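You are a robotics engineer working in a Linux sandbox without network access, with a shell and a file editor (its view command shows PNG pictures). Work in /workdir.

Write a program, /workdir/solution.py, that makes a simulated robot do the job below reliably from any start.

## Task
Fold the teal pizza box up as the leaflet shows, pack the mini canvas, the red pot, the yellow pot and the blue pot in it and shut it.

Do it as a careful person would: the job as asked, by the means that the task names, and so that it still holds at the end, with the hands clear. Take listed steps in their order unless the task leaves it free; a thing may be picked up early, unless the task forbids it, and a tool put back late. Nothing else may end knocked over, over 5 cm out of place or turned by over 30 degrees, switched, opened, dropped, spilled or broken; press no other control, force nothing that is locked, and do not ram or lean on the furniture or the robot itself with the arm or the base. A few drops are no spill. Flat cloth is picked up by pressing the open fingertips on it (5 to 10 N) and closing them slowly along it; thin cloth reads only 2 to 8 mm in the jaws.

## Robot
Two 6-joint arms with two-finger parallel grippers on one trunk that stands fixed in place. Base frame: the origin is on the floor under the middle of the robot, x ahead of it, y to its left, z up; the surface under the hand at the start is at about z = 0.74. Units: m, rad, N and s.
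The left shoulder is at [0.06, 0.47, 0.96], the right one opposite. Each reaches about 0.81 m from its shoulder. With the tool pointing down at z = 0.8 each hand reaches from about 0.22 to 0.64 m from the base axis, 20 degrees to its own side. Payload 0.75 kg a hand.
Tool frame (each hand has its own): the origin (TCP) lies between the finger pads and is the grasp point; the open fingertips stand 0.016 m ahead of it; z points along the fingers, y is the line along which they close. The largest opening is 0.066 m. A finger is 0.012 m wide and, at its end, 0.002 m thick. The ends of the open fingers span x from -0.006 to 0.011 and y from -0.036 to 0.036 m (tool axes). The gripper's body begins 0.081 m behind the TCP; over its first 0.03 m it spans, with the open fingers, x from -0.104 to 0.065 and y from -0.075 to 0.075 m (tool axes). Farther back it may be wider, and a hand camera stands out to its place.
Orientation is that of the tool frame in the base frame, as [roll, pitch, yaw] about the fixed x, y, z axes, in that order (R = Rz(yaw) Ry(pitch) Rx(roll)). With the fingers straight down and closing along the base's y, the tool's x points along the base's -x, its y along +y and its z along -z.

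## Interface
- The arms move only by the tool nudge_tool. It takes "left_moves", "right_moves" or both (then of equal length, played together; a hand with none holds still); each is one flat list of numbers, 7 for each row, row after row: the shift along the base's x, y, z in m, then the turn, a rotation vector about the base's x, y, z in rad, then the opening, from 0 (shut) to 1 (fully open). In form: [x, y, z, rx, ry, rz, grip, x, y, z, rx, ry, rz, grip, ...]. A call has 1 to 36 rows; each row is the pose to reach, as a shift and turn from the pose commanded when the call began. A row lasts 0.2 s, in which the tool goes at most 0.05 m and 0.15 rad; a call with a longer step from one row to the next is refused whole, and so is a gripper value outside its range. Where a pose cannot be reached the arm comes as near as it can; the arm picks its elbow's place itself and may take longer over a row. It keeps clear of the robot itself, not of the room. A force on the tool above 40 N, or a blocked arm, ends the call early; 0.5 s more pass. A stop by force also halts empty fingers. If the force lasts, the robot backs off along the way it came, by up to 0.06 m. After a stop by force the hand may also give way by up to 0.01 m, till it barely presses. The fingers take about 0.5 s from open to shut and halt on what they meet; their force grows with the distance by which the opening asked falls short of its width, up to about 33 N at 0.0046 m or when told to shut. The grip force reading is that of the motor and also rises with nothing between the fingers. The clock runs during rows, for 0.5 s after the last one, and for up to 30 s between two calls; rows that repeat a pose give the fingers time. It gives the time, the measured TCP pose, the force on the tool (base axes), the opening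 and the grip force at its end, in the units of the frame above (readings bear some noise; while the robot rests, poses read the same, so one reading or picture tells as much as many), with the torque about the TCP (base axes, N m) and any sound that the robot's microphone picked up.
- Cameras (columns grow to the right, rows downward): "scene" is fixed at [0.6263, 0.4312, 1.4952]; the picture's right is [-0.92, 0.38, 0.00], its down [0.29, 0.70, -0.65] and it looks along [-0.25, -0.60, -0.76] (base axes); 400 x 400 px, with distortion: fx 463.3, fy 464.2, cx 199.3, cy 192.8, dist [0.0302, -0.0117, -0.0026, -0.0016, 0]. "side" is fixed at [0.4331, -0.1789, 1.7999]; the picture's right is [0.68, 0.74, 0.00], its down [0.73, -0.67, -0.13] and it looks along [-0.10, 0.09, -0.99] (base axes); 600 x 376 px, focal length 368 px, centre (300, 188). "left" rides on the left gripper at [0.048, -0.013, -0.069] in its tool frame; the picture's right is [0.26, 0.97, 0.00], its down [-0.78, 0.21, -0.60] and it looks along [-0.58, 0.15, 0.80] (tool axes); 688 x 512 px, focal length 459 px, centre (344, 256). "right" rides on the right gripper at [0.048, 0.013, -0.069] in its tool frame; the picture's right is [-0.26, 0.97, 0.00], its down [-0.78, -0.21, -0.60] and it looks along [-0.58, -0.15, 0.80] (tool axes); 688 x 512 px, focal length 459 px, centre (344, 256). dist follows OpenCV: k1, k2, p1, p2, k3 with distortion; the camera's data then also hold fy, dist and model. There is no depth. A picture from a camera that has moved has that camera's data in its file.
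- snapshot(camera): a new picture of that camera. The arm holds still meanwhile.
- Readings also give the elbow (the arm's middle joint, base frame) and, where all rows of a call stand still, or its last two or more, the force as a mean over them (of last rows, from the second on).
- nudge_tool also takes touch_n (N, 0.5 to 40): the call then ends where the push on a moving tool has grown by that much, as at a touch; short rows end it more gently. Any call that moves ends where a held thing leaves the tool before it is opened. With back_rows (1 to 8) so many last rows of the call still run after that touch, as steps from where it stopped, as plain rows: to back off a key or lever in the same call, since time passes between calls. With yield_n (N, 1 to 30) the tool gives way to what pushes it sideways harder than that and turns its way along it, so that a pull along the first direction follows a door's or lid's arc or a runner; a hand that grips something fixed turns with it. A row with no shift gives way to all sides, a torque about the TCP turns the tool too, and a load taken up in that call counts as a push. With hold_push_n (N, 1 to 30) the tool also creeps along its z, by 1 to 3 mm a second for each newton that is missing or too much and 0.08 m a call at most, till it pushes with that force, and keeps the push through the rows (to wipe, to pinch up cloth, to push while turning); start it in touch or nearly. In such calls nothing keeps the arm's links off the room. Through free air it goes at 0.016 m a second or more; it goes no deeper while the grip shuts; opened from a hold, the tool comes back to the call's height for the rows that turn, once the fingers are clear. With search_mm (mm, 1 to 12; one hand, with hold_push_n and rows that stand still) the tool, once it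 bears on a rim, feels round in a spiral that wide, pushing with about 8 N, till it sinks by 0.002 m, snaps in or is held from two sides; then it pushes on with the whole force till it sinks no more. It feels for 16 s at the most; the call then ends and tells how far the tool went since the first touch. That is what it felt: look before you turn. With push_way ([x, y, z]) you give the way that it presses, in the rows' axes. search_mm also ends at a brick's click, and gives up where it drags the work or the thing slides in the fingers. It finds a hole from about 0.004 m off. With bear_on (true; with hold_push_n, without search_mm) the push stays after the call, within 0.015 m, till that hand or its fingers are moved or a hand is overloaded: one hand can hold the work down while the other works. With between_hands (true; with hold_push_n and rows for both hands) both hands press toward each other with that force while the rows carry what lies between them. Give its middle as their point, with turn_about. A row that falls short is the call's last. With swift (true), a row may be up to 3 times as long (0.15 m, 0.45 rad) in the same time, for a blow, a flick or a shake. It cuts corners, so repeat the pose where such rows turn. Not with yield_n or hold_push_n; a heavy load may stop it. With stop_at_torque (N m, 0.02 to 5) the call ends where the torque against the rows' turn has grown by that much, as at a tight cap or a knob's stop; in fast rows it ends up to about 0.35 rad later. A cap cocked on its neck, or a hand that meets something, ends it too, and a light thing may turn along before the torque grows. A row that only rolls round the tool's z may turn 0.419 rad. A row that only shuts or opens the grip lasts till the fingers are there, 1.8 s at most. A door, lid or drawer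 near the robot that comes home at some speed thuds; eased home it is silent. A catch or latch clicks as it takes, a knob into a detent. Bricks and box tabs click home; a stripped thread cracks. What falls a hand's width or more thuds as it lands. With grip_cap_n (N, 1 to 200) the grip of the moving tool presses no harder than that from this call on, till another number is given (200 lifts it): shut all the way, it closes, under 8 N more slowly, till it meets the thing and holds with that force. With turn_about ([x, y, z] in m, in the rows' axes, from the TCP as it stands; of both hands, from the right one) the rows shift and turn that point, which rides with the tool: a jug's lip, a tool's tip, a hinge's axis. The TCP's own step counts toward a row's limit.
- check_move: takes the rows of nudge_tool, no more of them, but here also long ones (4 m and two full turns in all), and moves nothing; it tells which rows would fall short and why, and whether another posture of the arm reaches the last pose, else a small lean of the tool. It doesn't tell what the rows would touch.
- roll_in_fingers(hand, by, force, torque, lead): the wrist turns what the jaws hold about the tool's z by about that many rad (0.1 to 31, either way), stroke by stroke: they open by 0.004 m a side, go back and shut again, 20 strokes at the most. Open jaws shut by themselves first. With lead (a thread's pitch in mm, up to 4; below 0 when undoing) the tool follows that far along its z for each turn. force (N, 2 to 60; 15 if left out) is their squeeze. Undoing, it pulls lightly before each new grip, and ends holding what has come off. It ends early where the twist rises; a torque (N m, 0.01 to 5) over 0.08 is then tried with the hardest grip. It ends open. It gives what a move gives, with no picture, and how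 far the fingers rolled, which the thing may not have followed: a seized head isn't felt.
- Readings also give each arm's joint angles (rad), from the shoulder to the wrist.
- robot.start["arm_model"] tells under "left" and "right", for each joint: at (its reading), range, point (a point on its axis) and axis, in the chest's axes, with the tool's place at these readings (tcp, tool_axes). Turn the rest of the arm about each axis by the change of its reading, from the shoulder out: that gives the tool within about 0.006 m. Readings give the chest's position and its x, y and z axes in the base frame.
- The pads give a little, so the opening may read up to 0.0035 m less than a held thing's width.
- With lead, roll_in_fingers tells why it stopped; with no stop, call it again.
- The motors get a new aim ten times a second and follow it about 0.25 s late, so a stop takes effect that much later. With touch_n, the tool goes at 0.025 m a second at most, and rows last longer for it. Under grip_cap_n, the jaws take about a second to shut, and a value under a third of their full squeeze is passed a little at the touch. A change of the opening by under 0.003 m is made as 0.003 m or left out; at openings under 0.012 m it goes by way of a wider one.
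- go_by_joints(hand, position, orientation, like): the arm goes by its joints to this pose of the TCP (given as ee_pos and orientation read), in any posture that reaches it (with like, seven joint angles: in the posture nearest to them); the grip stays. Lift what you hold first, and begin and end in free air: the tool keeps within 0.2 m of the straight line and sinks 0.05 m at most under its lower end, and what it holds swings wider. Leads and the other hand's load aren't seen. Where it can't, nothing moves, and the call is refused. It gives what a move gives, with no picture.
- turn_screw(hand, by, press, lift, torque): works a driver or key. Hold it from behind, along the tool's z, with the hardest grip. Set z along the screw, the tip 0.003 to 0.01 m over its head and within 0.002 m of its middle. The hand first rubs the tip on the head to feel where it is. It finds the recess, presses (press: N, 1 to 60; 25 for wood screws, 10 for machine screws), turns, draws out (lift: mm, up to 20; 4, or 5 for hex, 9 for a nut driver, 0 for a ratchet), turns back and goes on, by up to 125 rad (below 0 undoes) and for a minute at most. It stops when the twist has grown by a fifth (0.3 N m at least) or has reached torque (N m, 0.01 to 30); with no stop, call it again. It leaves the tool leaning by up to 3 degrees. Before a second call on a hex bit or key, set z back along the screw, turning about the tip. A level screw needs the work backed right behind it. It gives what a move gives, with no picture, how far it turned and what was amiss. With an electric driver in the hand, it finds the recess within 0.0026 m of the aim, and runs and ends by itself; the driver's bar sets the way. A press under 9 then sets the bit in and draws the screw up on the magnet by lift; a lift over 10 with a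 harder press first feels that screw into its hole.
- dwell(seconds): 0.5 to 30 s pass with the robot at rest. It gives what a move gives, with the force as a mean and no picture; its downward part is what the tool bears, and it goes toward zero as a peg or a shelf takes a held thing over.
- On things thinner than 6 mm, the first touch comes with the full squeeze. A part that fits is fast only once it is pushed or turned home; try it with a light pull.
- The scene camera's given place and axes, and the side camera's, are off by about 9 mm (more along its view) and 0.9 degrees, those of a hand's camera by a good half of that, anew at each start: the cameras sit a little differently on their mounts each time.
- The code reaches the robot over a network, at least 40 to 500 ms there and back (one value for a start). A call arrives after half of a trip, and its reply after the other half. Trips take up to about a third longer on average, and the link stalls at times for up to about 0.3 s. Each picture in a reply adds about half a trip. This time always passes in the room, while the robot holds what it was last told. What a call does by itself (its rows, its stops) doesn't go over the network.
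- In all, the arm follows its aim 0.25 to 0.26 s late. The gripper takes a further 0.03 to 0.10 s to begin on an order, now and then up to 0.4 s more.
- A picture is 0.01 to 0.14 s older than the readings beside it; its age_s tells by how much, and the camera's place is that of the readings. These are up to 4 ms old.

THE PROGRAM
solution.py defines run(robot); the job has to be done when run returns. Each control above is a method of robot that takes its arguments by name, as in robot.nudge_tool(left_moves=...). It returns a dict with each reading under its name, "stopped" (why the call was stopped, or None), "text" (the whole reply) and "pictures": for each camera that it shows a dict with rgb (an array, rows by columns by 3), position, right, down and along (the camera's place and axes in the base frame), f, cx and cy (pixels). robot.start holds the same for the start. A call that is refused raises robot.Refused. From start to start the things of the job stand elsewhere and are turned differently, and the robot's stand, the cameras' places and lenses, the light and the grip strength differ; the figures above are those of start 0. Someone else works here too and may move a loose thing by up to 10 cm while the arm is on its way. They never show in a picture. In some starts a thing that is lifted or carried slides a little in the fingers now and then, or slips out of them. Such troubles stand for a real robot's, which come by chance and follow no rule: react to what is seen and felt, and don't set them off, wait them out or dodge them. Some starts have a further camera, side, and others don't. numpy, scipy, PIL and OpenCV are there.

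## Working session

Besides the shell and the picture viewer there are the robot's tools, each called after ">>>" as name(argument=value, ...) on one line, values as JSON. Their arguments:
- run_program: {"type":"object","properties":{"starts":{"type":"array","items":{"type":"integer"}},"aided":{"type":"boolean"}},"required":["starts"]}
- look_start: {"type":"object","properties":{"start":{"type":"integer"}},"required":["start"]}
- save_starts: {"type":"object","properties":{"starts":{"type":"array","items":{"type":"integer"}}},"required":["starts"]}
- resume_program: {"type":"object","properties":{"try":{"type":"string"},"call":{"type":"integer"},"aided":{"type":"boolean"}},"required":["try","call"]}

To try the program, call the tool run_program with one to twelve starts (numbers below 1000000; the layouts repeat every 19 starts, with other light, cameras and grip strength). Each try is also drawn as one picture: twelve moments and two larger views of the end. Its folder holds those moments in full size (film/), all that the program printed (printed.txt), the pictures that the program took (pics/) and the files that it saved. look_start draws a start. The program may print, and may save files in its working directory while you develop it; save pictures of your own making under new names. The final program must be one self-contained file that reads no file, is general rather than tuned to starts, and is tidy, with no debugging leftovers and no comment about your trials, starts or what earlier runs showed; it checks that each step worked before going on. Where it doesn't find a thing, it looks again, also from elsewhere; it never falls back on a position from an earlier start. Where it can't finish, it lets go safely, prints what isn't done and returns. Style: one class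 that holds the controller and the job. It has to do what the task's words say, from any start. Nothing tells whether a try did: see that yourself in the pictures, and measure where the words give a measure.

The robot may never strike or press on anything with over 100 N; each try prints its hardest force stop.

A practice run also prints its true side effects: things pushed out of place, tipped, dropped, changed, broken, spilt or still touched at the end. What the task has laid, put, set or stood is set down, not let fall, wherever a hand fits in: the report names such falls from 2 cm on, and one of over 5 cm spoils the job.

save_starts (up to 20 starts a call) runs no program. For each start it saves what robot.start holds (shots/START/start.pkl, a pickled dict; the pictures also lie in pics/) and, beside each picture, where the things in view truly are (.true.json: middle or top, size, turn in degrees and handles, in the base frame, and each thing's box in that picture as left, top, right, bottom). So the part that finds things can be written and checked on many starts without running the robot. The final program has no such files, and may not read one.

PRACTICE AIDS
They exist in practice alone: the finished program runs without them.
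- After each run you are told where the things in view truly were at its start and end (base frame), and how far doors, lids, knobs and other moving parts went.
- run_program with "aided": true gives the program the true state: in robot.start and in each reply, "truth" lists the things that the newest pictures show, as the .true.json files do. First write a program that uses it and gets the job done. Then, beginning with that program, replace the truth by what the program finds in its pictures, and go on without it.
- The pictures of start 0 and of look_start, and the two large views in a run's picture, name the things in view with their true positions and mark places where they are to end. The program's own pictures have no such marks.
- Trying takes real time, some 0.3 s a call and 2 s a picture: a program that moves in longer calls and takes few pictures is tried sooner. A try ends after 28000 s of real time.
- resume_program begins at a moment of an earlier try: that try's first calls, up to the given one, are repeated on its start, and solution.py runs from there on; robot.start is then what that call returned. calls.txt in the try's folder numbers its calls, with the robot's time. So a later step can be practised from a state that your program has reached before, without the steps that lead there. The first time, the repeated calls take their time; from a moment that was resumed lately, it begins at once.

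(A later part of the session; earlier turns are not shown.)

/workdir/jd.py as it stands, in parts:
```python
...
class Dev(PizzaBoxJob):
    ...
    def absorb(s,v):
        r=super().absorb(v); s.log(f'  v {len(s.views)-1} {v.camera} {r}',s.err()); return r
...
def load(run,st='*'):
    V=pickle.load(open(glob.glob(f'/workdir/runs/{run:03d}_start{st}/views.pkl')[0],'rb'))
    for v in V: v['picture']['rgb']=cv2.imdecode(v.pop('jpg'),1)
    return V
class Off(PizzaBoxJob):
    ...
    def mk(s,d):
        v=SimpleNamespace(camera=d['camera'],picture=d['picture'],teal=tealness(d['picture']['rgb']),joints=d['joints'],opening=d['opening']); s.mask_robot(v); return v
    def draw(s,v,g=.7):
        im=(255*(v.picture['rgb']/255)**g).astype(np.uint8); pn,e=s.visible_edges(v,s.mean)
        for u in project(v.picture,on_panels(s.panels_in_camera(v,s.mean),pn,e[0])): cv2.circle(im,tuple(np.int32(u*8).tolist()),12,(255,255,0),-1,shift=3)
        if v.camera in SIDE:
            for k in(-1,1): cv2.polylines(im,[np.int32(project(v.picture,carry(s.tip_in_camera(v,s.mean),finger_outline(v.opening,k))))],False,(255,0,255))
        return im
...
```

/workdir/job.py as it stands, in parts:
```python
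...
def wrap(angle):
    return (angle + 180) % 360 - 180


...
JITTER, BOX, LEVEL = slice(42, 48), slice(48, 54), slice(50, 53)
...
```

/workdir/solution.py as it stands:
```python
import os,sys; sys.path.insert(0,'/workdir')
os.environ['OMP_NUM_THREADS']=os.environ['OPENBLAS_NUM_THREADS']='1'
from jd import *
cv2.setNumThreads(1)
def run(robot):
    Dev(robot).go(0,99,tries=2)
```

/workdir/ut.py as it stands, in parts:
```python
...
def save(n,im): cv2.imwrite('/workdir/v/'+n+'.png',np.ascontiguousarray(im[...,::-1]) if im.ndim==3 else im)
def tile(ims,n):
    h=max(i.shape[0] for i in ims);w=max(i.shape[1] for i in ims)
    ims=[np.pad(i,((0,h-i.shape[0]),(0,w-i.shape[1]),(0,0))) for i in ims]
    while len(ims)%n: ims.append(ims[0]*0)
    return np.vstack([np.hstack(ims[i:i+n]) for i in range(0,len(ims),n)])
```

```bash
cd /workdir; awk '$1>=414 && $1<=424' runs/065_start57/log.txt | cut -c1-170; echo; awk '$1>=536 && $1<=545' runs/065_start67/log.txt | cut -c1-170; awk '/STEP 4/{f=1} f' runs/065_start71/log.txt | grep -E "drag:125[13]" | head -22 | cut -c1-170; cat > vv.py <<'E'
from jd import *
import sys
run,st=int(sys.argv[1]),int(sys.argv[2]); V=load(run,st); I=[]
for i in eval(sys.argv[3]):
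    d=V[i]; o=Off(); o.mean=d['mean'].copy(); o.cov=d['cov'].copy(); v=o.mk(d)
    if len(sys.argv)>4: r=o.absorb(v)
    else: r=''
    im=o.draw(v); cv2.putText(im,f"{i} n{d['n']} {r}",(3,16),0,.6,(255,255,255),2); I.append(cv2.resize(im,None,fx=.7,fy=.7,interpolation=cv2.INTER_AREA))
ut.save('a',ut.tile(I,3))
E
python vv.py 65 57 "[48,49,50,51,52]"
```

```text
414   m curl_front_wall:1552 l[  -1 -212   41] e[-1  0  1] o40.0/0 | 372,-35,174 Rs=84 Rfe=89 Lfe=88 Lbe=-8 fw=50
415   m curl_front_wall:1555 l[  -2 -165   58] e[-2 -1 -1] o40.0/0 | 372,-35,174 Rs=84 Rfe=89 Lfe=88 Lbe=-8 fw=79
416   m curl_front_wall:1555 l[  -4 -136   74] e[-4  0  2] o49.3/0 | 372,-35,174 t2 Rs=84 Rfe=91 Lfe=92 Lbe=-8 fw=91 top=12 iw=10 bw=2
417   m curl_front_wall:1555 l[  -3 -109   74] e[-3 -3  1] o60.8/1 | 373,-37,174 t2 Rs=83 Rfe=132 Lfe=122 Lbe=-8 fw=94 top=33 iw=12 bw=2
418   m curl_front_wall:1555 l[ -5 -97  60] e[-5 -9 -5] o64.5/3 | 373,-37,174 Rs=73 Ls=72 Rfe=148 Lfe=144 Lbe=-8 fw=102 top=11
419   m curl_front_wall:1555 l[ -7 -94  47] e[ -7 -13  -3] o64.5/2 | 373,-37,174 Rs=70 Ls=70 Rfe=149 Lfe=149 Lbe=-8 fw=104 top=11
420   m curl_front_wall:1555 l[ -20 -103   30] e[-20 -29  -2] o42.5/4 | 375,-39,172 Rs=67 Ls=67 Rfe=148 Lfe=148 Lbe=-8 fw=105 top=11
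421   m curl_front_wall:1555 l[ -25 -111   21] e[-25 -31  -1] o31.3/3 | 376,-40,172 Ls=67 Rfe=125 Lfe=125 Lbe=-8 fw=100 top=11
422   m curl_front_wall:1555 l[ -28 -118   17] e[-28 -33   0] o20.8/2 | 377,-41,171 Ls=67 Rfe=103 Lfe=103 Lbe=-8 fw=95 top=12
423   m latch_front_wall:1564 l[ -29 -124   20] e[-29 -36  -4] o3.7/10 | 378,-42,171 Ls=68 Rfe=106 Lfe=107 Lbe=-8 fw=96 top=5 iw=-4
423 SETBACK the front wall is not in the jaws ['fold_front_wall:1592', 'latch_front_wall:1566'] | 378,-42,171 Ls=68 Rfe=106 Lfe=107 Lbe=-8 fw=96 top=5 iw=-4
424   m <lambda>:1797 r[-6 60  6] e[-3  2  1] o66.0/0 | 352,-74,173 Rs=68 Ls=69 Rfe=90 Lfe=90 Lbe=-8 fw=89 top=8 iw=-2

536   m curl_front_wall:1555 l[   1 -165   61] e[ 1 -2  2] o39.9/0 | 375,-43,174 Rs=88 Ls=87 Rfe=89 Lfe=86 Rbe=-12 Lbe=-10 fw=53
537   m curl_front_wall:1555 l[   5 -132   75] e[5 3 3] o49.6/0 | 375,-43,174 Rs=88 Ls=86 Rfe=89 Lfe=88 Rbe=-12 Lbe=-10 fw=76 top=2 iw=2
538   m curl_front_wall:1555 l[ 10 -96  75] e[10 10  3] o60.1/0 | 375,-43,174 Rs=88 Ls=86 Rfe=90 Lfe=90 Rbe=-12 Lbe=-10 fw=90 top=15 iw=12
539   m curl_front_wall:1555 l[ 10 -82  64] e[10  6 -1] o64.0/0 | 375,-44,174 Rs=88 Ls=86 Rfe=90 Lfe=92 Rbe=-12 Lbe=-10 fw=90 top=46 iw=14
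540   m curl_front_wall:1555 l[  8 -79  48] e[ 8  1 -2] o64.5/1 | 375,-44,174 Rs=89 Ls=88 Rfe=90 Lfe=94 Rbe=-12 Lbe=-10 fw=90 top=77 iw=14
541   m curl_front_wall:1555 l[  0 -80  31] e[ 0 -6  0] o41.4/2 | 375,-44,174 Rs=90 Ls=90 Rfe=89 Lfe=89 Rbe=-12 Lbe=-10 fw=87 top=87 iw=46
542   m curl_front_wall:1555 l[ -3 -89  22] e[-3 -9  0] o31.1/2 | 375,-44,174 Rs=90 Ls=90 Rfe=90 Lfe=90 Rbe=-12 Lbe=-10 fw=89 top=96 iw=63
543   m curl_front_wall:1555 l[ -2 -85  24] e[-2  0  6] o21.0/8 | 375,-43,174 Rs=90 Ls=90 Rfe=90 Lfe=90 Rbe=-12 Lbe=-10 fw=89 top=96 iw=63
544   m latch_front_wall:1564 l[  1 -86  24] e[1 1 0] o19.9/13 | 374,-42,175 Rs=90 Ls=90 Rfe=90 Lfe=90 Rbe=-12 Lbe=-10 fw=89 top=96 iw=64
544 SETBACK the front wall is not in the jaws ['fold_front_wall:1592', 'latch_front_wall:1566'] | 374,-42,175 Rs=90 Ls=90 Rfe=90 Lfe=90 Rbe=-12 Lbe=-10 fw=89 top=96 iw=64
545   m <lambda>:1797 r[ 1 51  8] e[ 1 -2  1] o65.7/0 | 374,-39,175 Rs=90 Ls=90 Rfe=90 Lfe=90 Rbe=-12 Lbe=-10 fw=89 top=96 iw=64
74   m drag:1251 l[372  -9 743] e[-4  1 -1] o0.0/26 r[ 397 -318  744] e[-1 -6  0] o0.0/26 | 379,-131,19 
75   m drag:1253 l[273 -44 743] e[-20  -9   0] o0.0/25 r[ 532 -215  744] e[-1  5  0] o0.0/26 | 386,-110,48 
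86   m drag:1251 l[415  13 743] e[-5  0 -1] o0.0/26 r[ 404 -277  744] e[-1 -5  0] o0.0/0 | 387,-109,48 
87   m drag:1253 l[298  -1 744] e[-23 -10   0] o0.0/26 r[ 523 -184  744] e[-3  6  0] o0.0/2 | 415,-71,61 
98   m drag:1251 l[474  28 743] e[-2  1  0] o0.0/26 r[ 465 -228  744] e[-4 -1  0] o0.3/0 | 417,-70,60 
99   m drag:1253 l[360  29 744] e[-15  -6   0] o0.0/25 r[ 556 -129  744] e[-4  8  0] o0.3/0 | 433,-38,68 
110   m drag:1251 l[533  43 745] e[-2  0  1] o0.0/26 r[283 -99 743] e[-2 -2 -1] o0.0/0 | 433,-37,67 
111   m drag:1253 l[413  68 745] e[-10  -5   1] o0.0/26 r[ 363 -214  741] e[ 0 -8 -3] o0.0/2 | 401,-36,63 
122   m drag:1251 l[506  39 745] e[-4  0  1] o0.0/26 r[ 300 -110  743] e[-2 -2 -1] o0.0/0 | 402,-35,63 
123   m drag:1253 l[407  72 745] e[-9 -3  1] o0.0/26 r[ 394 -190  740] e[  4 -12  -3] o0.3/2 | 401,-30,64 
134   m drag:1251 l[506  46 744] e[-3  0  0] o0.0/26 r[ 299 -105  742] e[-5 -1 -1] o0.0/0 | 403,-29,64 
135   m drag:1253 l[407  75 745] e[-8 -3  1] o0.0/26 r[ 389 -180  741] e[-3 -5 -3] o0.7/2 | 402,-24,65 
146   m drag:1251 l[504  52 745] e[-4 -2  1] o0.0/26 r[ 302 -100  743] e[-3  0 -1] o0.0/26 | 403,-23,65 
147   m drag:1253 l[407  77 745] e[-6 -4  1] o0.0/25 r[ 391 -177  740] e[-3 -4 -3] o0.0/26 | 402,-20,65 
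158   m drag:1251 l[505  59 744] e[-2  0  0] o0.0/26 r[302 -99 742] e[-4 -2 -2] o0.3/0 | 403,-19,65 
159   m drag:1253 l[402  77 744] e[-9 -6  0] o0.0/26 r[ 395 -176  741] e[ 0 -6 -3] o0.0/26 | 402,-19,66 
170   m drag:1251 l[561  36 746] e[-1 -1  2] o0.0/26 r[306 -97 743] e[-2 -2 -1] o0.0/0 | 404,-17,65 
171   m drag:1253 l[511 100 747] e[0 0 0] o0.0/0 r[ 368 -165  740] e[0 0 0] o0.0/0 | 402,42,74 
171 SETBACK stopped in row 12 (left hand): the force on the tool passed its limit at 40 N (the readings are from after the stop); the commanded pose is now the measured o
186   m drag:1251 l[561  38 745] e[-1  1  1] o0.0/19 r[305 -99 740] e[-3 -3 -4] o0.0/15 | 403,43,75 
187   m drag:1253 l[468 116 745] e[3 8 2] o0.0/19 r[ 401 -180  741] e[  4 -10  -3] o0.0/16 | 390,97,82 
198   m drag:1251 l[401  97 744] e[-4  1  0] o0.0/20 | 391,97,82 
```

View /workdir/v/a.png

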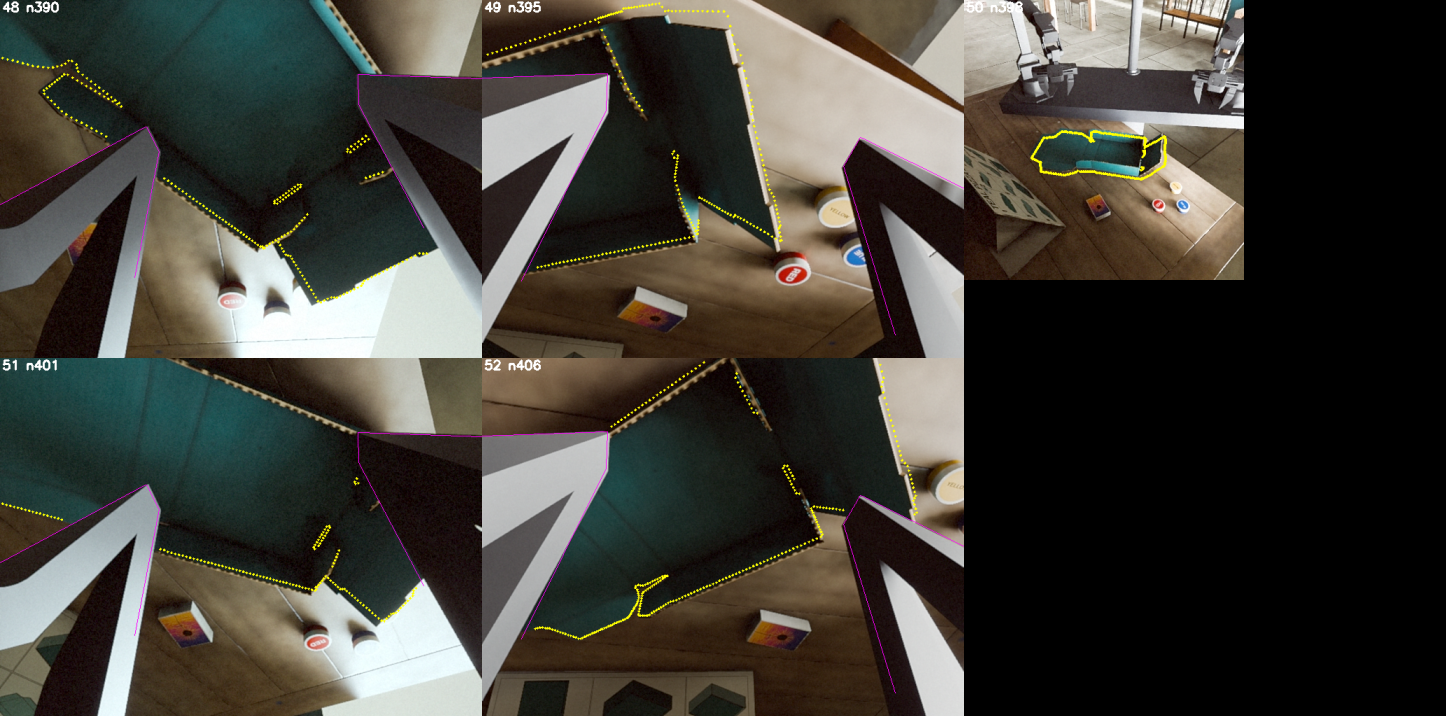

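```bash
cd /workdir; python - <<'E'
from jd import *
I=[]
for st,i in((57,48),(57,49),(57,52),(67,64)):
    d=load(65,st)[i]; o=Off(); o.mean=d['mean'].copy(); o.cov=d['cov'].copy(); v=o.mk(d)
    t=v.teal; im=np.dstack([np.clip(-t/.3,0,1),np.clip(t/.3,0,1),(t>.08)*.5])*255
    I+=[cv2.resize(x,None,fx=.55,fy=.55,interpolation=cv2.INTER_AREA) for x in(np.uint8(im),np.uint8(255*(v.picture['rgb']/255)**.45))]
    if i==49: print(v.picture['rgb'][200:260:10,300:420:30].reshape(-1,12))
ut.save('a',ut.tile(I,4))
E
ls runs | sed -n 42,56p | tr '\n' ' '; cat dev5.py | sed -n 1,200p | grep -n "def " ; grep -l "iw=" runs/04*/printed.txt runs/05[0-3]*/printed.txt
```

```text
[[  7  10   7  12  11  11   9  11  11 180 166 144]
 [  7   8   6  10  11   9  10  11   9 194 177 158]
 [  8   7   6   7   9   5   9  14  11 220 212 199]
 [ 10   6   4   7   7   6  16  18  15 113 106  96]
 [  6   5   4   9   9   8   9  13  11  15  16  12]
 [  6   4   4   7   6   6  12  16  13  13  16  14]]
042_start17 043_start17 044_start17 045_start17 046_start17 047_start17 048_start17 049_start17 050_start17 051_start17 052_start17 053_start17 054_start17 055_start17 056_start17 3:    def hold(s,h,x,y,R,push=20,high=90,jump=True):
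9:    def unhold(s,h,z=90):
11:    def under(s,x=55):
20:    def front1(s,x=55):
26:    def front2(s,x=0,way=((-175,60,50,40),(-140,62,50,40),(-110,76,45,50),(-80,80,35,60),(-62,70,20,60),(-58,55,5,60),(-64,36,0,42),(-72,27,0,24),(-79,22,0,14),(-83,20,0,8))):
29:    def curl(s,way,x=0,d=36,k=.16):
36:    def over(s,h,out,y,look=-90,top=160,f=8,r=38,hinge=86.5,dwell=0,start=55):
38:        def A(th,f=0,gap=0):
runs/040_start17/printed.txt
runs/041_start17/printed.txt
runs/043_start17/printed.txt
runs/046_start17/printed.txt
runs/047_start17/printed.txt
runs/048_start17/printed.txt
runs/049_start17/printed.txt
runs/050_start17/printed.txt
```

View /workdir/v/a.png

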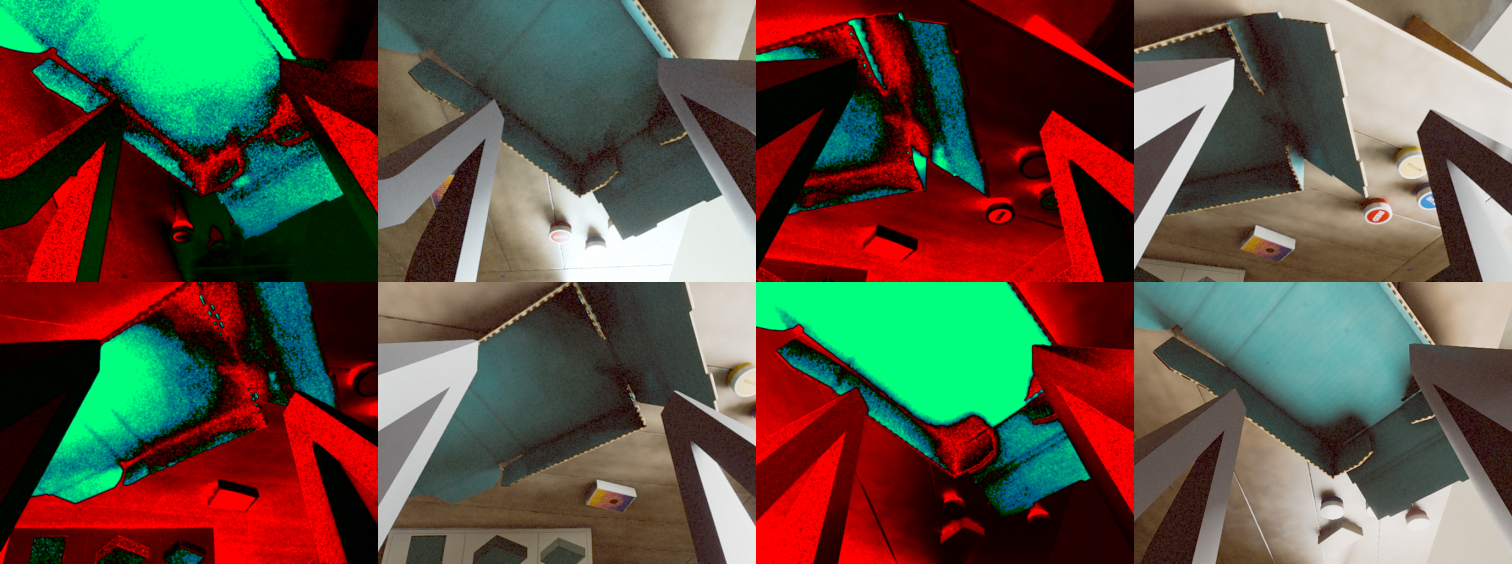

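```bash
cd /workdir; cat > darkev.py <<'E'
from jd import *
import job,sys
def mkteal(c):
    def tealness(rgb):
        red, green, blue = np.moveaxis(cv2.GaussianBlur(np.float32(rgb), (0, 0), 0.8), -1, 0)
        return (green - red + c - np.maximum(blue - 1.2 * green, 0)) / (green + red + 8)
    return tealness
class O(Off):
    def fit_edges(s,*a,**k):
        f=super().fit_edges(*a,**k); s.f.append(f); return f
for st in(57,67,61):
    V=load(65,st)
    for i,d in enumerate(V):
        if not('ears' in d['title'] or 'front wall' in d['title'] or 'sides' in d['title']) or d['camera']=='scene' or (i%3 and 'wall' not in d['title']): continue
        out=[]
        for c in(0,3,5):
            o=O(); o.f=[]; o.mean=d['mean'].copy(); o.cov=d['cov'].copy(); v=o.mk(d); v.teal=mkteal(c)(v.picture['rgb']); r=o.absorb(v); f=max(filter(None,o.f),key=lambda f:f.matched-f.surprise**2/2)
            t=d['truth']['teal pizza box']; e=f.mean[BOX][[0,1,5]]-np.r_[np.array(t['centre'][:2])*1000,t['yaw']]
            out.append(f'{f.matched:3d}/{f.share:.2f} s{f.surprise:.1f} ({e[0]:.0f},{e[1]:.0f},{wrap(e[2]):.1f})')
        print(st,i,d['camera'][0],d['title'][-9:],' | '.join(out))
E
python darkev.py
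```

```text
57 30 r the sides 113/0.75 s0.6 (-4,2,0.5) | 104/0.69 s0.6 (-4,2,0.5) | 101/0.67 s0.6 (-4,2,0.5)
57 33 r the sides 160/0.74 s1.0 (-2,2,0.7) | 157/0.73 s1.0 (-2,2,0.6) | 151/0.70 s1.0 (-2,2,0.6)
57 36 l the sides 226/0.83 s6.7 (-5,2,-0.2) | 256/0.92 s6.8 (-4,2,-0.1) | 255/0.92 s6.8 (-4,2,-0.2)
57 39 r t ears in 147/0.80 s2.5 (-2,2,0.7) | 155/0.84 s2.5 (-2,2,0.7) | 153/0.83 s2.5 (-2,2,0.7)
57 42 r t ears in 206/0.89 s1.2 (0,2,0.7) | 208/0.90 s1.1 (0,2,0.7) | 206/0.89 s1.0 (-0,2,0.7)
57 45 l t ears in 179/0.70 s1.5 (-1,2,0.7) | 184/0.72 s1.5 (-1,2,0.7) | 179/0.70 s1.5 (-1,2,0.7)
57 46 r ront wall 139/0.62 s1.4 (-2,2,0.9) | 150/0.67 s1.4 (-2,2,1.0) | 149/0.66 s1.4 (-2,2,1.0)
57 47 l ront wall 200/0.72 s0.8 (-2,1,0.8) | 233/0.83 s0.8 (-2,1,0.9) | 237/0.84 s0.8 (-2,1,0.9)
57 48 r ront wall  93/0.45 s0.8 (-3,3,1.2) | 130/0.62 s0.8 (-3,3,1.2) | 145/0.70 s0.9 (-3,3,1.2)
57 49 l ront wall  91/0.44 s1.1 (-3,3,1.2) | 151/0.72 s1.3 (-1,3,1.1) | 165/0.79 s1.4 (-1,3,1.1)
57 51 r ront wall  63/0.45 s1.0 (-2,1,1.2) |  93/0.65 s1.0 (-2,2,1.1) | 105/0.73 s1.0 (-2,2,1.1)
57 52 l ront wall 114/0.42 s1.5 (-4,6,1.2) | 193/0.70 s1.4 (-4,5,1.2) | 213/0.78 s1.5 (-4,5,1.1)
57 53 r ront wall  51/0.39 s1.3 (11,3,0.2) |  59/0.44 s1.7 (9,9,-2.7) |  57/0.43 s1.4 (11,2,0.2)
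57 54 l ront wall  39/0.31 s1.4 (9,0,1.4) |  43/0.35 s1.6 (9,-3,1.3) |  71/0.55 s0.8 (10,10,1.1)
57 56 r ront wall  69/0.45 s1.5 (10,6,-1.4) |  73/0.47 s1.5 (10,6,-1.4) |  72/0.46 s1.4 (10,6,-1.4)
57 57 l ront wall  89/0.50 s1.5 (9,2,-1.0) |  92/0.52 s1.5 (9,2,-0.9) |  86/0.48 s1.5 (9,3,-0.9)
67 27 r the sides 208/0.85 s1.3 (-1,2,1.3) | 208/0.85 s1.3 (-1,2,1.3) | 208/0.85 s1.3 (-1,2,1.3)
67 30 r the sides 115/0.77 s1.0 (-3,2,0.6) | 114/0.77 s1.0 (-3,3,0.6) | 107/0.72 s1.0 (-3,3,0.6)
67 33 r the sides 175/0.81 s0.8 (-3,4,0.7) | 176/0.81 s0.8 (-3,4,0.7) | 173/0.80 s0.7 (-3,4,0.6)
67 36 l the sides 250/0.92 s3.6 (-2,3,0.9) | 262/0.95 s3.6 (-2,3,0.9) | 263/0.95 s3.6 (-2,3,0.9)
67 39 r t ears in 153/0.77 s0.5 (-2,2,0.9) | 151/0.76 s0.5 (-2,3,0.9) | 154/0.77 s0.5 (-2,3,0.9)
67 42 r t ears in 152/0.77 s0.4 (-3,3,1.0) | 154/0.77 s0.5 (-3,3,1.0) | 158/0.79 s0.5 (-3,3,1.0)
67 45 r t ears in 157/0.78 s0.8 (-3,2,1.0) | 165/0.81 s0.9 (-2,4,0.9) | 162/0.79 s0.8 (-2,4,0.9)
67 48 r t ears in 167/0.80 s0.9 (-2,3,1.1) | 175/0.83 s1.0 (-2,3,1.1) | 175/0.83 s1.2 (-2,3,1.1)
67 51 r t ears in 155/0.78 s0.4 (-3,4,0.6) | 160/0.81 s0.4 (-3,4,0.6) | 161/0.81 s0.4 (-3,4,0.6)
67 54 r t ears in 151/0.70 s0.5 (-3,3,0.5) | 154/0.71 s0.6 (-3,4,0.5) | 178/0.78 s1.5 (-5,4,0.6)
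67 57 r t ears in 152/0.77 s0.3 (-2,3,0.7) | 156/0.79 s0.3 (-2,4,0.7) | 162/0.81 s0.3 (-2,4,0.7)
67 60 l t ears in 143/0.97 s1.0 (-2,2,0.9) | 143/0.97 s1.0 (-2,2,0.9) | 143/0.97 s1.0 (-2,2,0.9)
67 62 r ront wall 129/0.70 s1.2 (-3,3,0.6) | 137/0.75 s1.3 (-3,3,0.7) | 124/0.68 s1.3 (-3,3,0.7)
67 63 l ront wall 215/0.83 s1.4 (-1,4,1.0) | 230/0.88 s1.4 (-1,4,1.0) | 230/0.88 s1.4 (-1,4,1.1)
67 64 r ront wall  90/0.45 s1.3 (-2,4,0.9) | 126/0.63 s1.3 (-2,4,0.9) | 149/0.75 s1.4 (-2,4,0.9)
67 65 l ront wall 155/0.80 s1.4 (-1,4,1.4) | 176/0.91 s1.5 (-1,4,1.4) | 175/0.91 s1.6 (-1,4,1.4)
67 67 r ront wall  63/0.46 s1.1 (-2,4,1.2) |  86/0.62 s1.1 (-2,3,1.2) |  96/0.70 s1.2 (-2,3,1.1)
67 68 l ront wall 158/0.65 s2.0 (-2,3,1.1) | 188/0.77 s2.2 (-2,3,1.2) | 199/0.81 s2.2 (-2,3,1.2)
67 69 r ront wall  59/0.44 s0.7 (-4,2,1.1) |  70/0.52 s0.8 (-3,3,0.9) |  85/0.63 s1.3 (-3,3,0.9)
67 70 l ront wall  14/0.26 s1.6 (1,2,-4.5) |  33/0.30 s0.3 (-2,-3,1.4) |  41/0.37 s0.5 (-2,-1,1.4)
67 72 r ront wall  48/0.51 s0.1 (-3,-3,0.9) |  54/0.57 s0.2 (-3,-3,0.9) |  73/0.75 s0.2 (-3,-3,0.9)
67 73 l ront wall  85/0.59 s0.7 (-5,0,1.2) | 113/0.78 s0.7 (-5,0,1.2) | 117/0.80 s0.7 (-5,1,1.2)
61 24 r the sides 146/0.97 s0.8 (-3,2,0.4) | 146/0.97 s0.8 (-3,2,0.4) | 144/0.96 s0.8 (-3,2,0.4)
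61 27 r the sides 114/0.72 s1.8 (-2,-2,0.2) | 114/0.72 s1.8 (-2,-2,0.2) | 114/0.72 s1.8 (-2,-2,0.1)
61 30 r the sides 169/0.76 s1.4 (-4,0,-0.4) | 169/0.76 s1.4 (-4,0,-0.4) | 168/0.76 s1.3 (-4,-0,-0.5)
61 33 r t ears in 167/0.82 s0.5 (-3,1,0.3) | 164/0.80 s0.4 (-3,1,0.3) | 164/0.80 s0.4 (-3,1,0.3)
61 36 r t ears in 146/0.81 s2.1 (-4,-0,0.1) | 142/0.79 s2.1 (-4,0,0.1) | 141/0.79 s2.1 (-4,0,0.1)
61 39 r t ears in 145/0.80 s1.9 (-3,-1,0.1) | 142/0.78 s1.9 (-3,-1,0.1) | 142/0.78 s1.9 (-3,-1,0.1)
61 42 r t ears in 149/0.82 s1.7 (-4,-0,0.2) | 148/0.81 s1.7 (-4,0,0.2) | 147/0.80 s1.7 (-4,0,0.2)
61 45 l t ears in 238/0.94 s1.2 (-3,1,0.0) | 235/0.92 s1.2 (-3,1,0.0) | 231/0.91 s1.2 (-3,1,0.0)
61 48 r t ears in 153/0.81 s1.5 (-2,1,-0.1) | 150/0.80 s1.5 (-2,1,-0.0) | 149/0.79 s1.5 (-2,1,-0.0)
61 51 r t ears in 151/0.79 s1.4 (-3,1,-0.0) | 148/0.78 s1.4 (-3,1,-0.0) | 148/0.78 s1.4 (-3,1,-0.0)
61 54 r t ears in 174/0.82 s0.8 (-3,1,0.0) | 174/0.82 s0.8 (-3,1,0.0) | 173/0.82 s0.8 (-3,1,0.0)
```

```bash
cd /workdir; sed -n 26,35p dev5.py; for r in 046 047 048 049 050 051; do echo == $r; cat runs/${r}_start17/solution.py | tail -n +3 | cut -c1-260 | head -14;  cut -c1-210 runs/${r}_start17/printed.txt | head -16; done 2>&1 | head -120
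```

```text
    def front2(s,x=0,way=((-175,60,50,40),(-140,62,50,40),(-110,76,45,50),(-80,80,35,60),(-62,70,20,60),(-58,55,5,60),(-64,36,0,42),(-72,27,0,24),(-79,22,0,14),(-83,20,0,8))):
        for y,z,l,o in way:
            s.path(left=s.F((x,y,z),tool(180,l,270),hd(90),o),v=.012); s.sh(f'{y},{z}','left',parts='Rs Ls Rfe Lfe fw top iw')
    def curl(s,way,x=0,d=36,k=.16):
        for fw,top,iw,l,o in way:
            e=lambda a:np.array([0,-np.cos(rad(a)),np.sin(rad(a))]); n=e(fw+top+iw+90)
            p=np.array([x,-91.5,1.4])+51*e(fw)+6.9*e(fw+top)+d*e(fw+top+iw)-2*n
            f=k*min(1,top/14)/d*1000*n
            if o is None: o=np.clip(p[1]+95+max(p[2]-38,0),10,66)
            s.path(left=s.F(p,tool(180,l,270),hd(90),o,None,f),v=.012); s.sh(f'{fw},{top},{iw}','left',parts='Rs Ls Rfe Lfe fw top iw'); s.snap('side' if 'side' in s.robot.start['pictures'] else 'scene') if 0 else 0
== 046
def run(robot):
    s=D5(robot,(42,101)); s.fix()
    s.over('right',0,30,top=152,f=7,dwell=10); s.up('right'); s.over('right',180,30,top=152,f=7,dwell=10,start=75); s.up('right'); s.unhold('left',120); s.fix()
    s.hold('right',0,120,tool(-90,30,90))
    s.ear('left',1,-1,-90,'',top=150,r=42,z=33); s.ear('left',-1,-1,90,'',top=150,r=42,z=33)
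    s.path(left=s.W((0,-230,120),None,66)); s.unhold('right'); s.fix()
    s.under()
    s.fix(); s.hold('right',0,55,tool(-90,30,90),jump=False); s.fix()
    s.front1(); s.path(left=s.F((0,-200,60),tool(180,50,270),hd(90),40))
    s.curl(((52,0,0,50,40),(70,5,4,50,50),(85,15,10,45,60),(90,40,12,30,66),(90,75,12,15,66),(90,90,35,5,None),(90,90,60,0,None),(90,90,78,0,None))); s.snap('right')
    s.front2(way=((-83,17,0,8),)); s.snap('right')
    s.path(left=s.F((0,-75,20),tool(180),hd(90),30),hold=2); s.sh('open','left')
105 top152 7 r[25 32 26] e[0 1 5] o66/0 | 389,-35,741 178 t0 Rs=141 Ls=82 Rfe=-8 Lfe=-5 Rbe=-8 Lbe=-5
106 dwell r[23 31 23] e[-3  1  2] o66/1 | 390,-35,741 178 t0 Rs=148 Ls=82 Rfe=-28 Lfe=-5 Rbe=-28 Lbe=-5
107 rest r[83 28 34] e[ 1 -1  0] o66/0 | 390,-35,742 178 t0 Rs=88 Ls=82 Rfe=-12 Lfe=-5 Rbe=-12 Lbe=-5
112 top152 7 r[-22  27  29] e[-3 -4  8] o66/0 | 388,-35,741 177 t0 Rs=88 Ls=143 Rfe=-12 Lfe=-12 Rbe=-12 Lbe=-12
113 dwell r[-19  26  27] e[ 1 -4  6] o66/1 | 387,-36,741 177 t0 Rs=88 Ls=147 Rfe=-12 Lfe=-25 Rbe=-12 Lbe=-25
114 rest r[-78  33  34] e[0 3 0] o66/0 | 386,-36,742 177 t0 Rs=88 Ls=88 Rfe=-12 Lfe=-11 Rbe=-12 Lbe=-11
120 hold r[  1 120   6] e[1 0 0] o66/0 | 385,-35,741 177 t0 Rs=88 Ls=87 Rbe=-12 Lbe=-11
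126 ear l[ 65 -50  34] e[-1  2  1] o2/13 | 385,-35,742 177 t0 Rs=88 Rfe=150 Rbe=-12 Lbe=-11
129 ear l[ 43 -89 100] e[-1 -1  0] o30/0 | 385,-35,741 177 t0 Rs=88 Rfe=88 Rbe=-12 Lbe=-11
135 ear l[-67 -50  32] e[-1  1 -1] o2/13 | 385,-34,742 177 t0 Ls=90 Rfe=88 Lfe=149 Rbe=-12 Lbe=-11
138 ear l[-44 -87 100] e[1 0 0] o30/0 | 385,-34,741 177 t0 Ls=88 Rfe=88 Lfe=88 Rbe=-12 Lbe=-11
144 clamp r[ 86 -20  25] e[0 0 0] o2/19 | 383,-34,741 177 t0 Rs=90 Ls=88 Rfe=88 Lfe=88 Rbe=-12 Lbe=-11
148 pre l[  54 -212   35] e[0 1 0] o66/0 | 384,-34,741 177 t0 Rs=90 Ls=88 Rfe=88 Lfe=88 Rbe=-12 Lbe=-11
149 lift r[ 86 -21  49] e[ 0  0 -1] o2/19 | 383,-35,755 177 t6 Rs=84 Ls=87 Rfe=88 Lfe=88 Rbe=-12 Lbe=-11
150 under l[  55 -165   35] e[2 1 1] o66/0 | 383,-35,755 177 t6 Rs=84 Ls=87 Rfe=88 Lfe=88 Rbe=-12 Lbe=-11
151 down r[ 89 -16  99] e[ 0  2 -1] o50/0 | 384,-32,746 177 t3 Rs=84 Ls=87 Rfe=88 Lfe=88 Rbe=-12 Lbe=-11
== 047
def run(robot):
    s=D5(robot,(46,171)); s.fix()
    for way in ((-72,19,0,22),(-76,17,0,18),(-79,15,0,15),(-81,13,0,12)):
        s.front2(way=(way,)); print([l for l in s.r['text'].split('\n') if not l.startswith(('left','right','chest','clock'))][:3], [k for k in s.r if not k.startswith(('left','right','chest'))])
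    s.path(left=s.F((0,-70,20),tool(180),hd(90),36),hold=2); s.sh('open','left')
    s.up('left',80); s.sh('up','left'); R=tool(90,0,0)
    s.path(left=s.W((0,-87,70),tool(180),0)); s.snap('left'); s.path(left=s.W((0,-87,58),tool(180),0)); s.settle('left')
    for f in (3,8,14,20):
        s.path(left=s.W((0,-87,53),tool(180),0,-f*Z),hold=2); s.sh(f'f{f}','left',parts='fw top iw')
    s.up('left',100); s.sh('up','left'); s.snap('right'); s.snap('left')
172 -72,19 l[  0 -82  18] e[ 0  1 -1] o22/1 | 384,-35,741 177 t0 Rs=90 Ls=90 Rfe=90 Lfe=90 fw=88 top=84 iw=78
[] ['stopped', 'text', 'clock', 'truth', 'pictures']
173 -76,17 l[  0 -82  19] e[0 3 2] o19/4 | 384,-35,741 177 t0 Rs=89 Ls=89 Rfe=90 Lfe=90 fw=89 top=85 iw=80
[] ['stopped', 'text', 'clock', 'truth', 'pictures']
174 -79,15 l[  0 -84  19] e[0 3 4] o17/14 | 384,-35,741 177 t0 Rs=89 Ls=89 Rfe=90 Lfe=90 fw=89 top=82 iw=85
[] ['stopped', 'text', 'clock', 'truth', 'pictures']
175 -81,13 l[ -1 -85  18] e[-1  2  5] o14/14 | 384,-35,741 177 t0 Rs=88 Ls=88 Rfe=90 Lfe=90 fw=90 top=73 iw=98
[] ['stopped', 'text', 'clock', 'truth', 'pictures']
176 open l[  1 -86  20] e[1 2 0] o36/2 | 384,-35,741 177 t0 Rs=88 Ls=88 Rfe=89 Lfe=89 Rbe=-12 Lbe=-11 fw=88 top=72 iw=85
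177 up l[  0 -88  80] e[0 0 0] o36/0 | 384,-35,741 177 t0 Rs=88 Ls=88 Rfe=88 Lfe=88 Rbe=-12 Lbe=-11 fw=51 top=46 iw=50
183 f3 l[ -1 -86  56] e[-1  1  3] o0/23 | 384,-35,741 177 t0 fw=48 top=57 iw=64
184 f8 l[ -1 -86  54] e[-1  1  1] o0/23 | 384,-35,741 177 t0 fw=47 top=58 iw=65
185 f14 l[ -1 -86  54] e[-1  1  1] o0/23 | 384,-35,741 177 t0 fw=47 top=58 iw=65
186 f20 l[ -1 -87  54] e[-1  0  1] o0/23 | 384,-35,741 177 t0 fw=47 top=57 iw=65
187 up l[  1 -86  99] e[ 1  1 -1] o0/24 | 384,-35,741 177 t0 Rs=88 Ls=88 Rfe=86 Lfe=86 Rbe=-12 Lbe=-11 fw=47 top=46 iw=50
== 048
def run(robot):
    s=D5(robot,(46,176)); s.fix()
    s.up('left',80); s.sh('up','left')
    s.path(left=s.W((0,-87,70),tool(180),0)); s.path(left=s.W((0,-87,60),tool(180),0)); s.settle('left')
    for f in (2,6,12,20):
        s.path(left=s.W((0,-87,54),tool(180),0,-f*Z),hold=2); s.sh(f'f{f}','left',parts='fw top iw'); print([l for l in s.r['text'].split('\n') if not l.startswith(('left','right','chest','clock'))][:3])
    s.up('left',100); s.sh('up','left'); s.unhold('right',120); s.snap('right'); s.sh('free')
177 up l[  0 -90  78] e[ 0  0 -2] o30/0 | 384,-33,741 177 t0 Rs=89 Ls=89 Rfe=90 Lfe=90 Rbe=-12 Lbe=-11 fw=90 top=70 iw=106
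182 f2 l[  0 -86  56] e[0 1 2] o0/23 | 384,-33,741 177 t0 fw=90 top=70 iw=106
[]
183 f6 l[  1 -87  56] e[1 0 2] o0/24 | 384,-33,741 177 t0 fw=90 top=70 iw=106
[]
184 f12 l[  0 -87  55] e[0 0 1] o0/24 | 384,-33,741 177 t0 fw=90 top=70 iw=106
[]
185 f20 l[  0 -88  55] e[ 0 -1  1] o0/23 | 384,-33,741 177 t0 fw=90 top=70 iw=106
[]
186 up l[  0 -88  99] e[ 0 -1 -1] o0/23 | 384,-33,741 177 t0 Rs=89 Ls=89 Rfe=90 Lfe=90 Rbe=-12 Lbe=-11 fw=90 top=70 iw=106
188 free | 383,-33,741 177 t0 Rs=89 Ls=89 Rfe=90 Lfe=90 Rbe=-12 Lbe=-11 fw=90 top=70 iw=106
== 049
def run(robot):
    s=D5(robot,(46,171)); s.fix()
    def st(tag): s.sh(tag,'left',parts='fw top iw'); x=[l for l in s.r['text'].split('\n') if not l.startswith(('left','right','chest','clock'))]; x and print(x)
    P=lambda y,z,o,g=None,f=None,l=0:s.F((0,y,z),tool(180,l,90),hd(90),o,g,f)
    s.path(left=P(-60,22,44)); s.path(left=P(-58,7,44)); s.settle('left',n=1); st('low')
    s.path(left=P(-70,7,26),hold=1); st('26')
    s.path(left=P(-76,8,18,14),hold=1); st('18')
    s.path(left=P(-81,9,12,0),hold=3,kw=dict(grip_cap_n=200)); st('shut')
    s.path(left=P(-81,9,12,0,(0,-5,3)),hold=1); st('f5')
    s.path(left=P(-81,9,12,0,(0,-10,5),3),hold=1); st('f10')
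    s.path(left=P(-81,9,12,0)); st('f0')
    s.path(left=P(-73,9,30),hold=2); st('open'); s.up('left',80); st('up')
    s.path(left=s.W((0,-87,70),tool(180),0)); s.path(left=s.W((0,-87,60),tool(180),0))
    for f in (4,15):
174 low l[  1 -77   6] e[ 1  3 -1] o44/1 | 384,-35,741 177 t0 fw=86 top=74 iw=68
175 26 l[  0 -79   3] e[ 3  3 -4] o27/6 | 383,-34,741 178 t0 fw=88 top=59 iw=97
176 18 l[  0 -80   4] e[ 3  4 -4] o24/26 | 383,-34,741 178 t0 fw=89 top=45 iw=114
177 shut l[  1 -80   3] e[ 5  5 -6] o22/27 | 382,-33,741 178 t0 fw=90 top=38 iw=122
178 f5 l[  0 -81   7] e[ 3  2 -2] o22/26 | 383,-31,743 178 t1 fw=90 top=34 iw=126
179 f10 l[  0 -81  14] e[0 0 5] o22/25 | 385,-29,747 177 t4 fw=90 top=34 iw=127
180 f0 l[  0 -80   4] e[ 2  0 -5] o21/29 | 383,-28,741 178 t0 fw=90 top=30 iw=130
181 open l[  0 -81   5] e[ 3  1 -4] o31/3 | 383,-29,741 178 t0 fw=88 top=42 iw=113
!! stopped in row 3 (left hand): the force on the tool passed its limit at 40 N (the readings are from after the stop); the commanded pose is now the measured one []
182 up l[  0 -76  28] e[ 18  -1 -52] o31/7 | 374,-21,755 -177 t7 fw=88 top=40 iw=112
['stops so far: 1, the hardest at 40 N', 'stopped in row 3 (left hand): the force on the tool passed its limit at 40 N (the readings are from after the stop); the commanded pose is now the measured one']
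185 f4 l[  0 -79  38] e[  8  -4 -16] o22/28 | 383,-22,763 -179 t11 fw=90 top=32 iw=130
['stops so far: 1, the hardest at 40 N']
186 f15 l[  1 -79  35] e[  8  -5 -19] o22/28 | 383,-22,761 -179 t10 fw=90 top=32 iw=130
['stops so far: 1, the hardest at 40 N']
187 up l[  2 -75  73] e[  6  -6 -27] o21/25 | 385,-17,786 -180 t20 fw=90 top=32 iw=131
== 050
def run(robot):
    s=D5(robot,(46,176)); s.fix()
    def st(tag):
        s.sh(tag,'left',parts='fw top iw Rfe Lfe'); x=[l for l in s.r['text'].split('\n') if not l.startswith(('left','right','chest','clock'))]; x and print(x)
    P=lambda y,z,o,g=None,f=None,l=0,x=0:s.F((x,y,z),tool(180,l,90),hd(90),o,g,f)
    print(list(s.r.keys()))
    s.path(left=P(-72,14,40)); s.settle('left',n=1); st('low')
    for f in (3,6,9,12):
        s.path(left=P(-81,14,40,None,(0,-f,-f/3)),hold=2); st(f'f{f}')
    s.path(left=P(-76,14,30)); st('f0')
    s.path(left=P(-78,22,30)); s.path(left=P(-81,22,11,0),hold=4,kw=dict(grip_cap_n=200)); st('shut')
    for f in (5,10,15,20):
        s.path(left=P(-81,20,11,0,(0,0,-f)),hold=2); st(f'down{f}')
    s.path(left=P(-81,18,11,0)); s.path(left=P(-73,18,30),hold=2); st('open'); s.up('left',80); st('up')
```

```bash
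cd /workdir; for r in 046 050 051 052 053; do echo == $r; [ $r != 046 -a $r != 050 ] && (tail -n +3 runs/${r}_start17/solution.py | cut -c1-220 | tail -9) ; cut -c1-150 runs/${r}_start17/printed.txt | awk -v r=$r 'r!="046" || NR>16' | grep -v '^\[' | sed 's/ | [0-9]*,-[0-9]*,[0-9]* 17[0-9]//'; done 2>&1 | head -90
```

```text
== 046
155 hold r[ 1 53  6] e[ 1 -1  1] o65/0 t0 Rs=84 Ls=87 Rfe=88 Lfe=88 Rbe=-12 Lbe=-11 fw=6 top=3 iw=2
162 up l[ 51 -70  68] e[-4 -3  0] o66/0 t0 Rs=84 Ls=87 Rfe=90 Lfe=90 Rbe=-12 Lbe=-11 fw=89
163 rest l[  56 -197   74] e[1 1 0] o66/0 t0 Rs=84 Ls=87 Rfe=88 Lfe=88 Rbe=-12 Lbe=-11 fw=48
165 52,0,0 l[   1 -166   59] e[1 0 0] o40/0 t0 Rs=84 Ls=87 Rfe=88 Lfe=88 fw=52 top=1 iw=1
166 70,5,4 l[   4 -133   73] e[4 4 1] o50/0 t0 Rs=84 Ls=87 Rfe=88 Lfe=88 fw=75 top=2 iw=2
167 85,15,10 l[  9 -98  75] e[ 9 10  2] o60/0 t0 Rs=84 Ls=87 Rfe=91 Lfe=90 fw=90 top=13 iw=11
168 90,40,12 l[  9 -84  64] e[ 9  7 -1] o66/0 t0 Rs=84 Ls=87 Rfe=93 Lfe=92 fw=91 top=42 iw=14
169 90,75,12 l[  7 -79  48] e[ 7  3 -1] o66/0 t0 Rs=87 Ls=88 Rfe=96 Lfe=91 fw=89 top=76 iw=13
170 90,90,35 l[  0 -80  33] e[ 0 -3  1] o41/1 t0 Rs=90 Ls=90 Rfe=89 Lfe=89 fw=84 top=66 iw=66
171 90,90,60 l[ -3 -89  21] e[-3 -7 -1] o30/2 t0 Rs=90 Ls=90 Rfe=90 Lfe=90 fw=89 top=84 iw=81
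172 90,90,78 l[ -2 -85  21] e[-2  1  3] o22/5 t0 Rs=90 Ls=90 Rfe=90 Lfe=90 fw=89 top=83 iw=82
174 -83,17 l[ -2 -85  23] e[-2  2  6] o11/20 t0 Rs=89 Ls=89 Rfe=90 Lfe=90 fw=90 top=70 iw=105
176 open l[  0 -89  20] e[0 1 0] o30/0 t0 Rs=89 Ls=89 Rfe=90 Lfe=90 Rbe=-12 Lbe=-11 fw=90 top=70 iw=106
== 050
177 low l[  1 -92  14] e[1 0 0] o40/0 t0 Rfe=90 Lfe=90 fw=90 top=70 iw=106
178 f3 l[  -3 -102   11] e[ 0 -1 -3] o41/4 t0 Rfe=90 Lfe=90 fw=90 top=70 iw=109
179 f6 l[  -4 -104   11] e[-1 -4 -3] o42/7 t0 Rfe=90 Lfe=90 fw=90 top=70 iw=110
180 f9 l[  -3 -104   12] e[-3 -9 -2] o42/8 t0 Rfe=90 Lfe=90 fw=90 top=70 iw=110
181 f12 l[  -3 -105   13] e[ -8 -17  -1] o42/8 t0 Rfe=90 Lfe=90 fw=90 top=70 iw=110
182 f0 l[  3 -76  15] e[-2 -1  1] o30/1 t0 Rfe=90 Lfe=90 fw=90 top=71 iw=108
184 shut l[  3 -87  21] e[ -6 -13  -1] o8/30 t0 Rfe=90 Lfe=90 fw=90 top=68 iw=112
185 down5 l[  2 -87  20] e[ -6 -13   0] o8/30 t0 Rfe=90 Lfe=90 fw=90 top=68 iw=112
186 down10 l[  2 -87  20] e[ -6 -13   0] o8/30 t0 Rfe=90 Lfe=90 fw=90 top=68 iw=112
187 down15 l[  2 -87  20] e[ -6 -13   0] o8/29 t0 Rfe=90 Lfe=90 fw=90 top=69 iw=111
188 down20 l[  2 -86  21] e[ -7 -12   1] o8/30 t0 Rfe=90 Lfe=90 fw=90 top=69 iw=111
190 open l[  5 -79  19] e[-3 -2  1] o30/1 t0 Rfe=89 Lfe=89 fw=88 top=63 iw=90
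191 up l[  6 -80  78] e[-2 -4 -2] o30/0 t0 Rfe=88 Lfe=88 fw=52 top=45 iw=66
== 051
    P=lambda z,o,f=None:s.W((0,-87.5,z),tool(180),o,f)
    s.path(left=P(30,30)); s.settle('left',n=1); st('pre')
    s.path(left=P(30,0),hold=5,kw=dict(grip_cap_n=8)); st('shut')
    for z in (26,22,18):
        s.path(left=P(z,0,(0,0,-10)),hold=1,v=.005); st(f'down{z}')
    s.path(left=P(18,0,(0,0,-10)),hold=3,kw=dict(grip_cap_n=14)); st('14')
    for z in (14,10):
        s.path(left=P(z,0,(0,0,-18)),hold=1,v=.005); st(f'down{z}')
    s.path(left=P(12,0)); s.path(left=P(12,30),hold=2); st('open'); s.up('left',80); st('up')
178 pre [ -0.5 -87.6  30.4] o29.8/0 [89.6, 69.8, 106.3] [-2.  1. -5.]
179 shut [ -0.7 -86.2  33. ] o10.9/8 [89.7, 70.0, 104.5] [-4.  4. -0.]
180 down26 [ -2.4 -86.2  29. ] o11.2/10 [89.6, 69.9, 105.3] [ 3. -5. 14.]
181 down22 [ -1.7 -85.4  26.1] o11.2/10 [89.6, 69.9, 105.4] [-3.  3. 15.]
182 down18 [ -1.8 -85.3  22.4] o11.5/11 [89.6, 69.9, 105.5] [-2.  2. 16.]
183 14 [ -1.9 -85.4  22.4] o10.9/12 [89.6, 69.9, 106.2] [ 1. -2. 16.]
184 down14 [ -0.4 -86.7  10.1] o8.6/16 [89.7, 78.3, 102.1] [-2.  3. 14.]
185 down10 [ -0.4 -86.7  10.1] o8.6/17 [89.7, 78.8, 101.6] [-3.  3. 19.]
187 open [ -0.6 -89.2  11.2] o29.6/0 [89.6, 78.2, 100.8] [-1.  2. -3.]
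188 up [ -1.8 -86.3  78.2] o29.6/0 [89.6, 78.2, 100.8] [-0. -1. -5.]
== 052
    def st(tag):
        s.store(); x=[l for l in s.r['text'].split('\n') if not l.startswith(('left','right','chest','clock'))]; x and print(x)
        print(s.n,tag,s.loc('left').round(1),f"o{s.r['left_opening']*1000:.1f}/{s.r['left_finger_force']:.0f}",[s.ang(k) for k in('front wall','wall top','inner wall')],np.round(s.B.T@s.r['left_wrist_force']))
    P=lambda z,f=None:s.W((0,-85,z),tool(90),0,f)
    s.path(left=P(75),hold=2); s.path(left=P(62)); s.settle('left',n=1); st('pre')
    for f in (3,8,14,20,26):
        s.path(left=P(54,(0,0,-f)),hold=2,v=.005); st(f'f{f}')
    s.up('left',100); st('up')
    s.snap('left')
191 pre [ -3.4 -81.7  67.1] o0.0/3 [89.6, 78.2, 100.8] [  7. -10.   7.]
192 f3 [ -4.7 -79.6  64.4] o0.0/3 [89.6, 78.2, 100.8] [-0. -1. 16.]
193 f8 [ -5.1 -78.9  64.6] o0.0/3 [89.6, 78.2, 100.8] [ 2. -4. 20.]
194 f14 [ -5.2 -78.7  64.1] o0.0/2 [89.6, 78.2, 100.8] [ 0. -3. 25.]
195 f20 [ -5. -79.  63.] o0.0/3 [89.6, 78.2, 100.8] [ 4. -6. 29.]
196 f26 [ -5.4 -78.5  63. ] o0.0/3 [89.6, 78.2, 100.8] [ 2. -5. 34.]
197 up [  1.1 -84.2  99.3] o0.0/3 [89.6, 78.2, 100.8] [-1.  1. -6.]
== 053
        s.store(); x=[l for l in s.r['text'].split('\n') if not l.startswith(('left','right','chest','clock'))]; x and print(x)
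        print(s.n,tag,s.loc('left').round(1),f"o{s.r['left_opening']*1000:.1f}/{s.r['left_finger_force']:.0f}",[s.ang(k) for k in('front wall','wall top','inner wall')],np.round(s.B.T@s.r['left_wrist_force']))
    s.unhold('right',110); s.path(right=s.W((0,160,110)))
    P=lambda z,f=None:s.W((0,-85,z),tool(180),0,f)
    s.path(left=P(75),hold=2); s.path(left=P(62)); s.settle('left',n=1); st('pre')
    for f in (3,8,14,20,26):
        s.path(left=P(54,(0,0,-f)),hold=2,v=.005); st(f'f{f}')
    s.up('left',100); st('up')
    s.snap('left')
192 pre [ -0.1 -85.9  62.3] o0.0/11 [89.6, 78.2, 100.8] [ 1. -1.  3.]
193 f3 [  0.6 -85.8  55.6] o0.0/10 [89.6, 79.2, 99.8] [ 3. -4.  9.]
!! None ['heard: click, click']
194 f8 [  0.1 -86.   55.6] o0.0/10 [89.6, 80.4, 98.7] [ 2. -1. 14.]
195 f14 [ -0.1 -86.1  55.6] o0.0/10 [89.5, 80.5, 98.6] [ 2. -2. 19.]
196 f20 [ -0.2 -86.6  55.3] o0.0/10 [89.6, 81.1, 98.0] [ 3. -2. 23.]
197 f26 [  0.2 -86.6  54.6] o0.0/10 [89.5, 81.9, 97.2] [ 4. -4. 27.]
198 up [  0.2 -77.9  98.5] o0.0/10 [89.5, 82.1, 97.0] [-0.  1. -6.]
```

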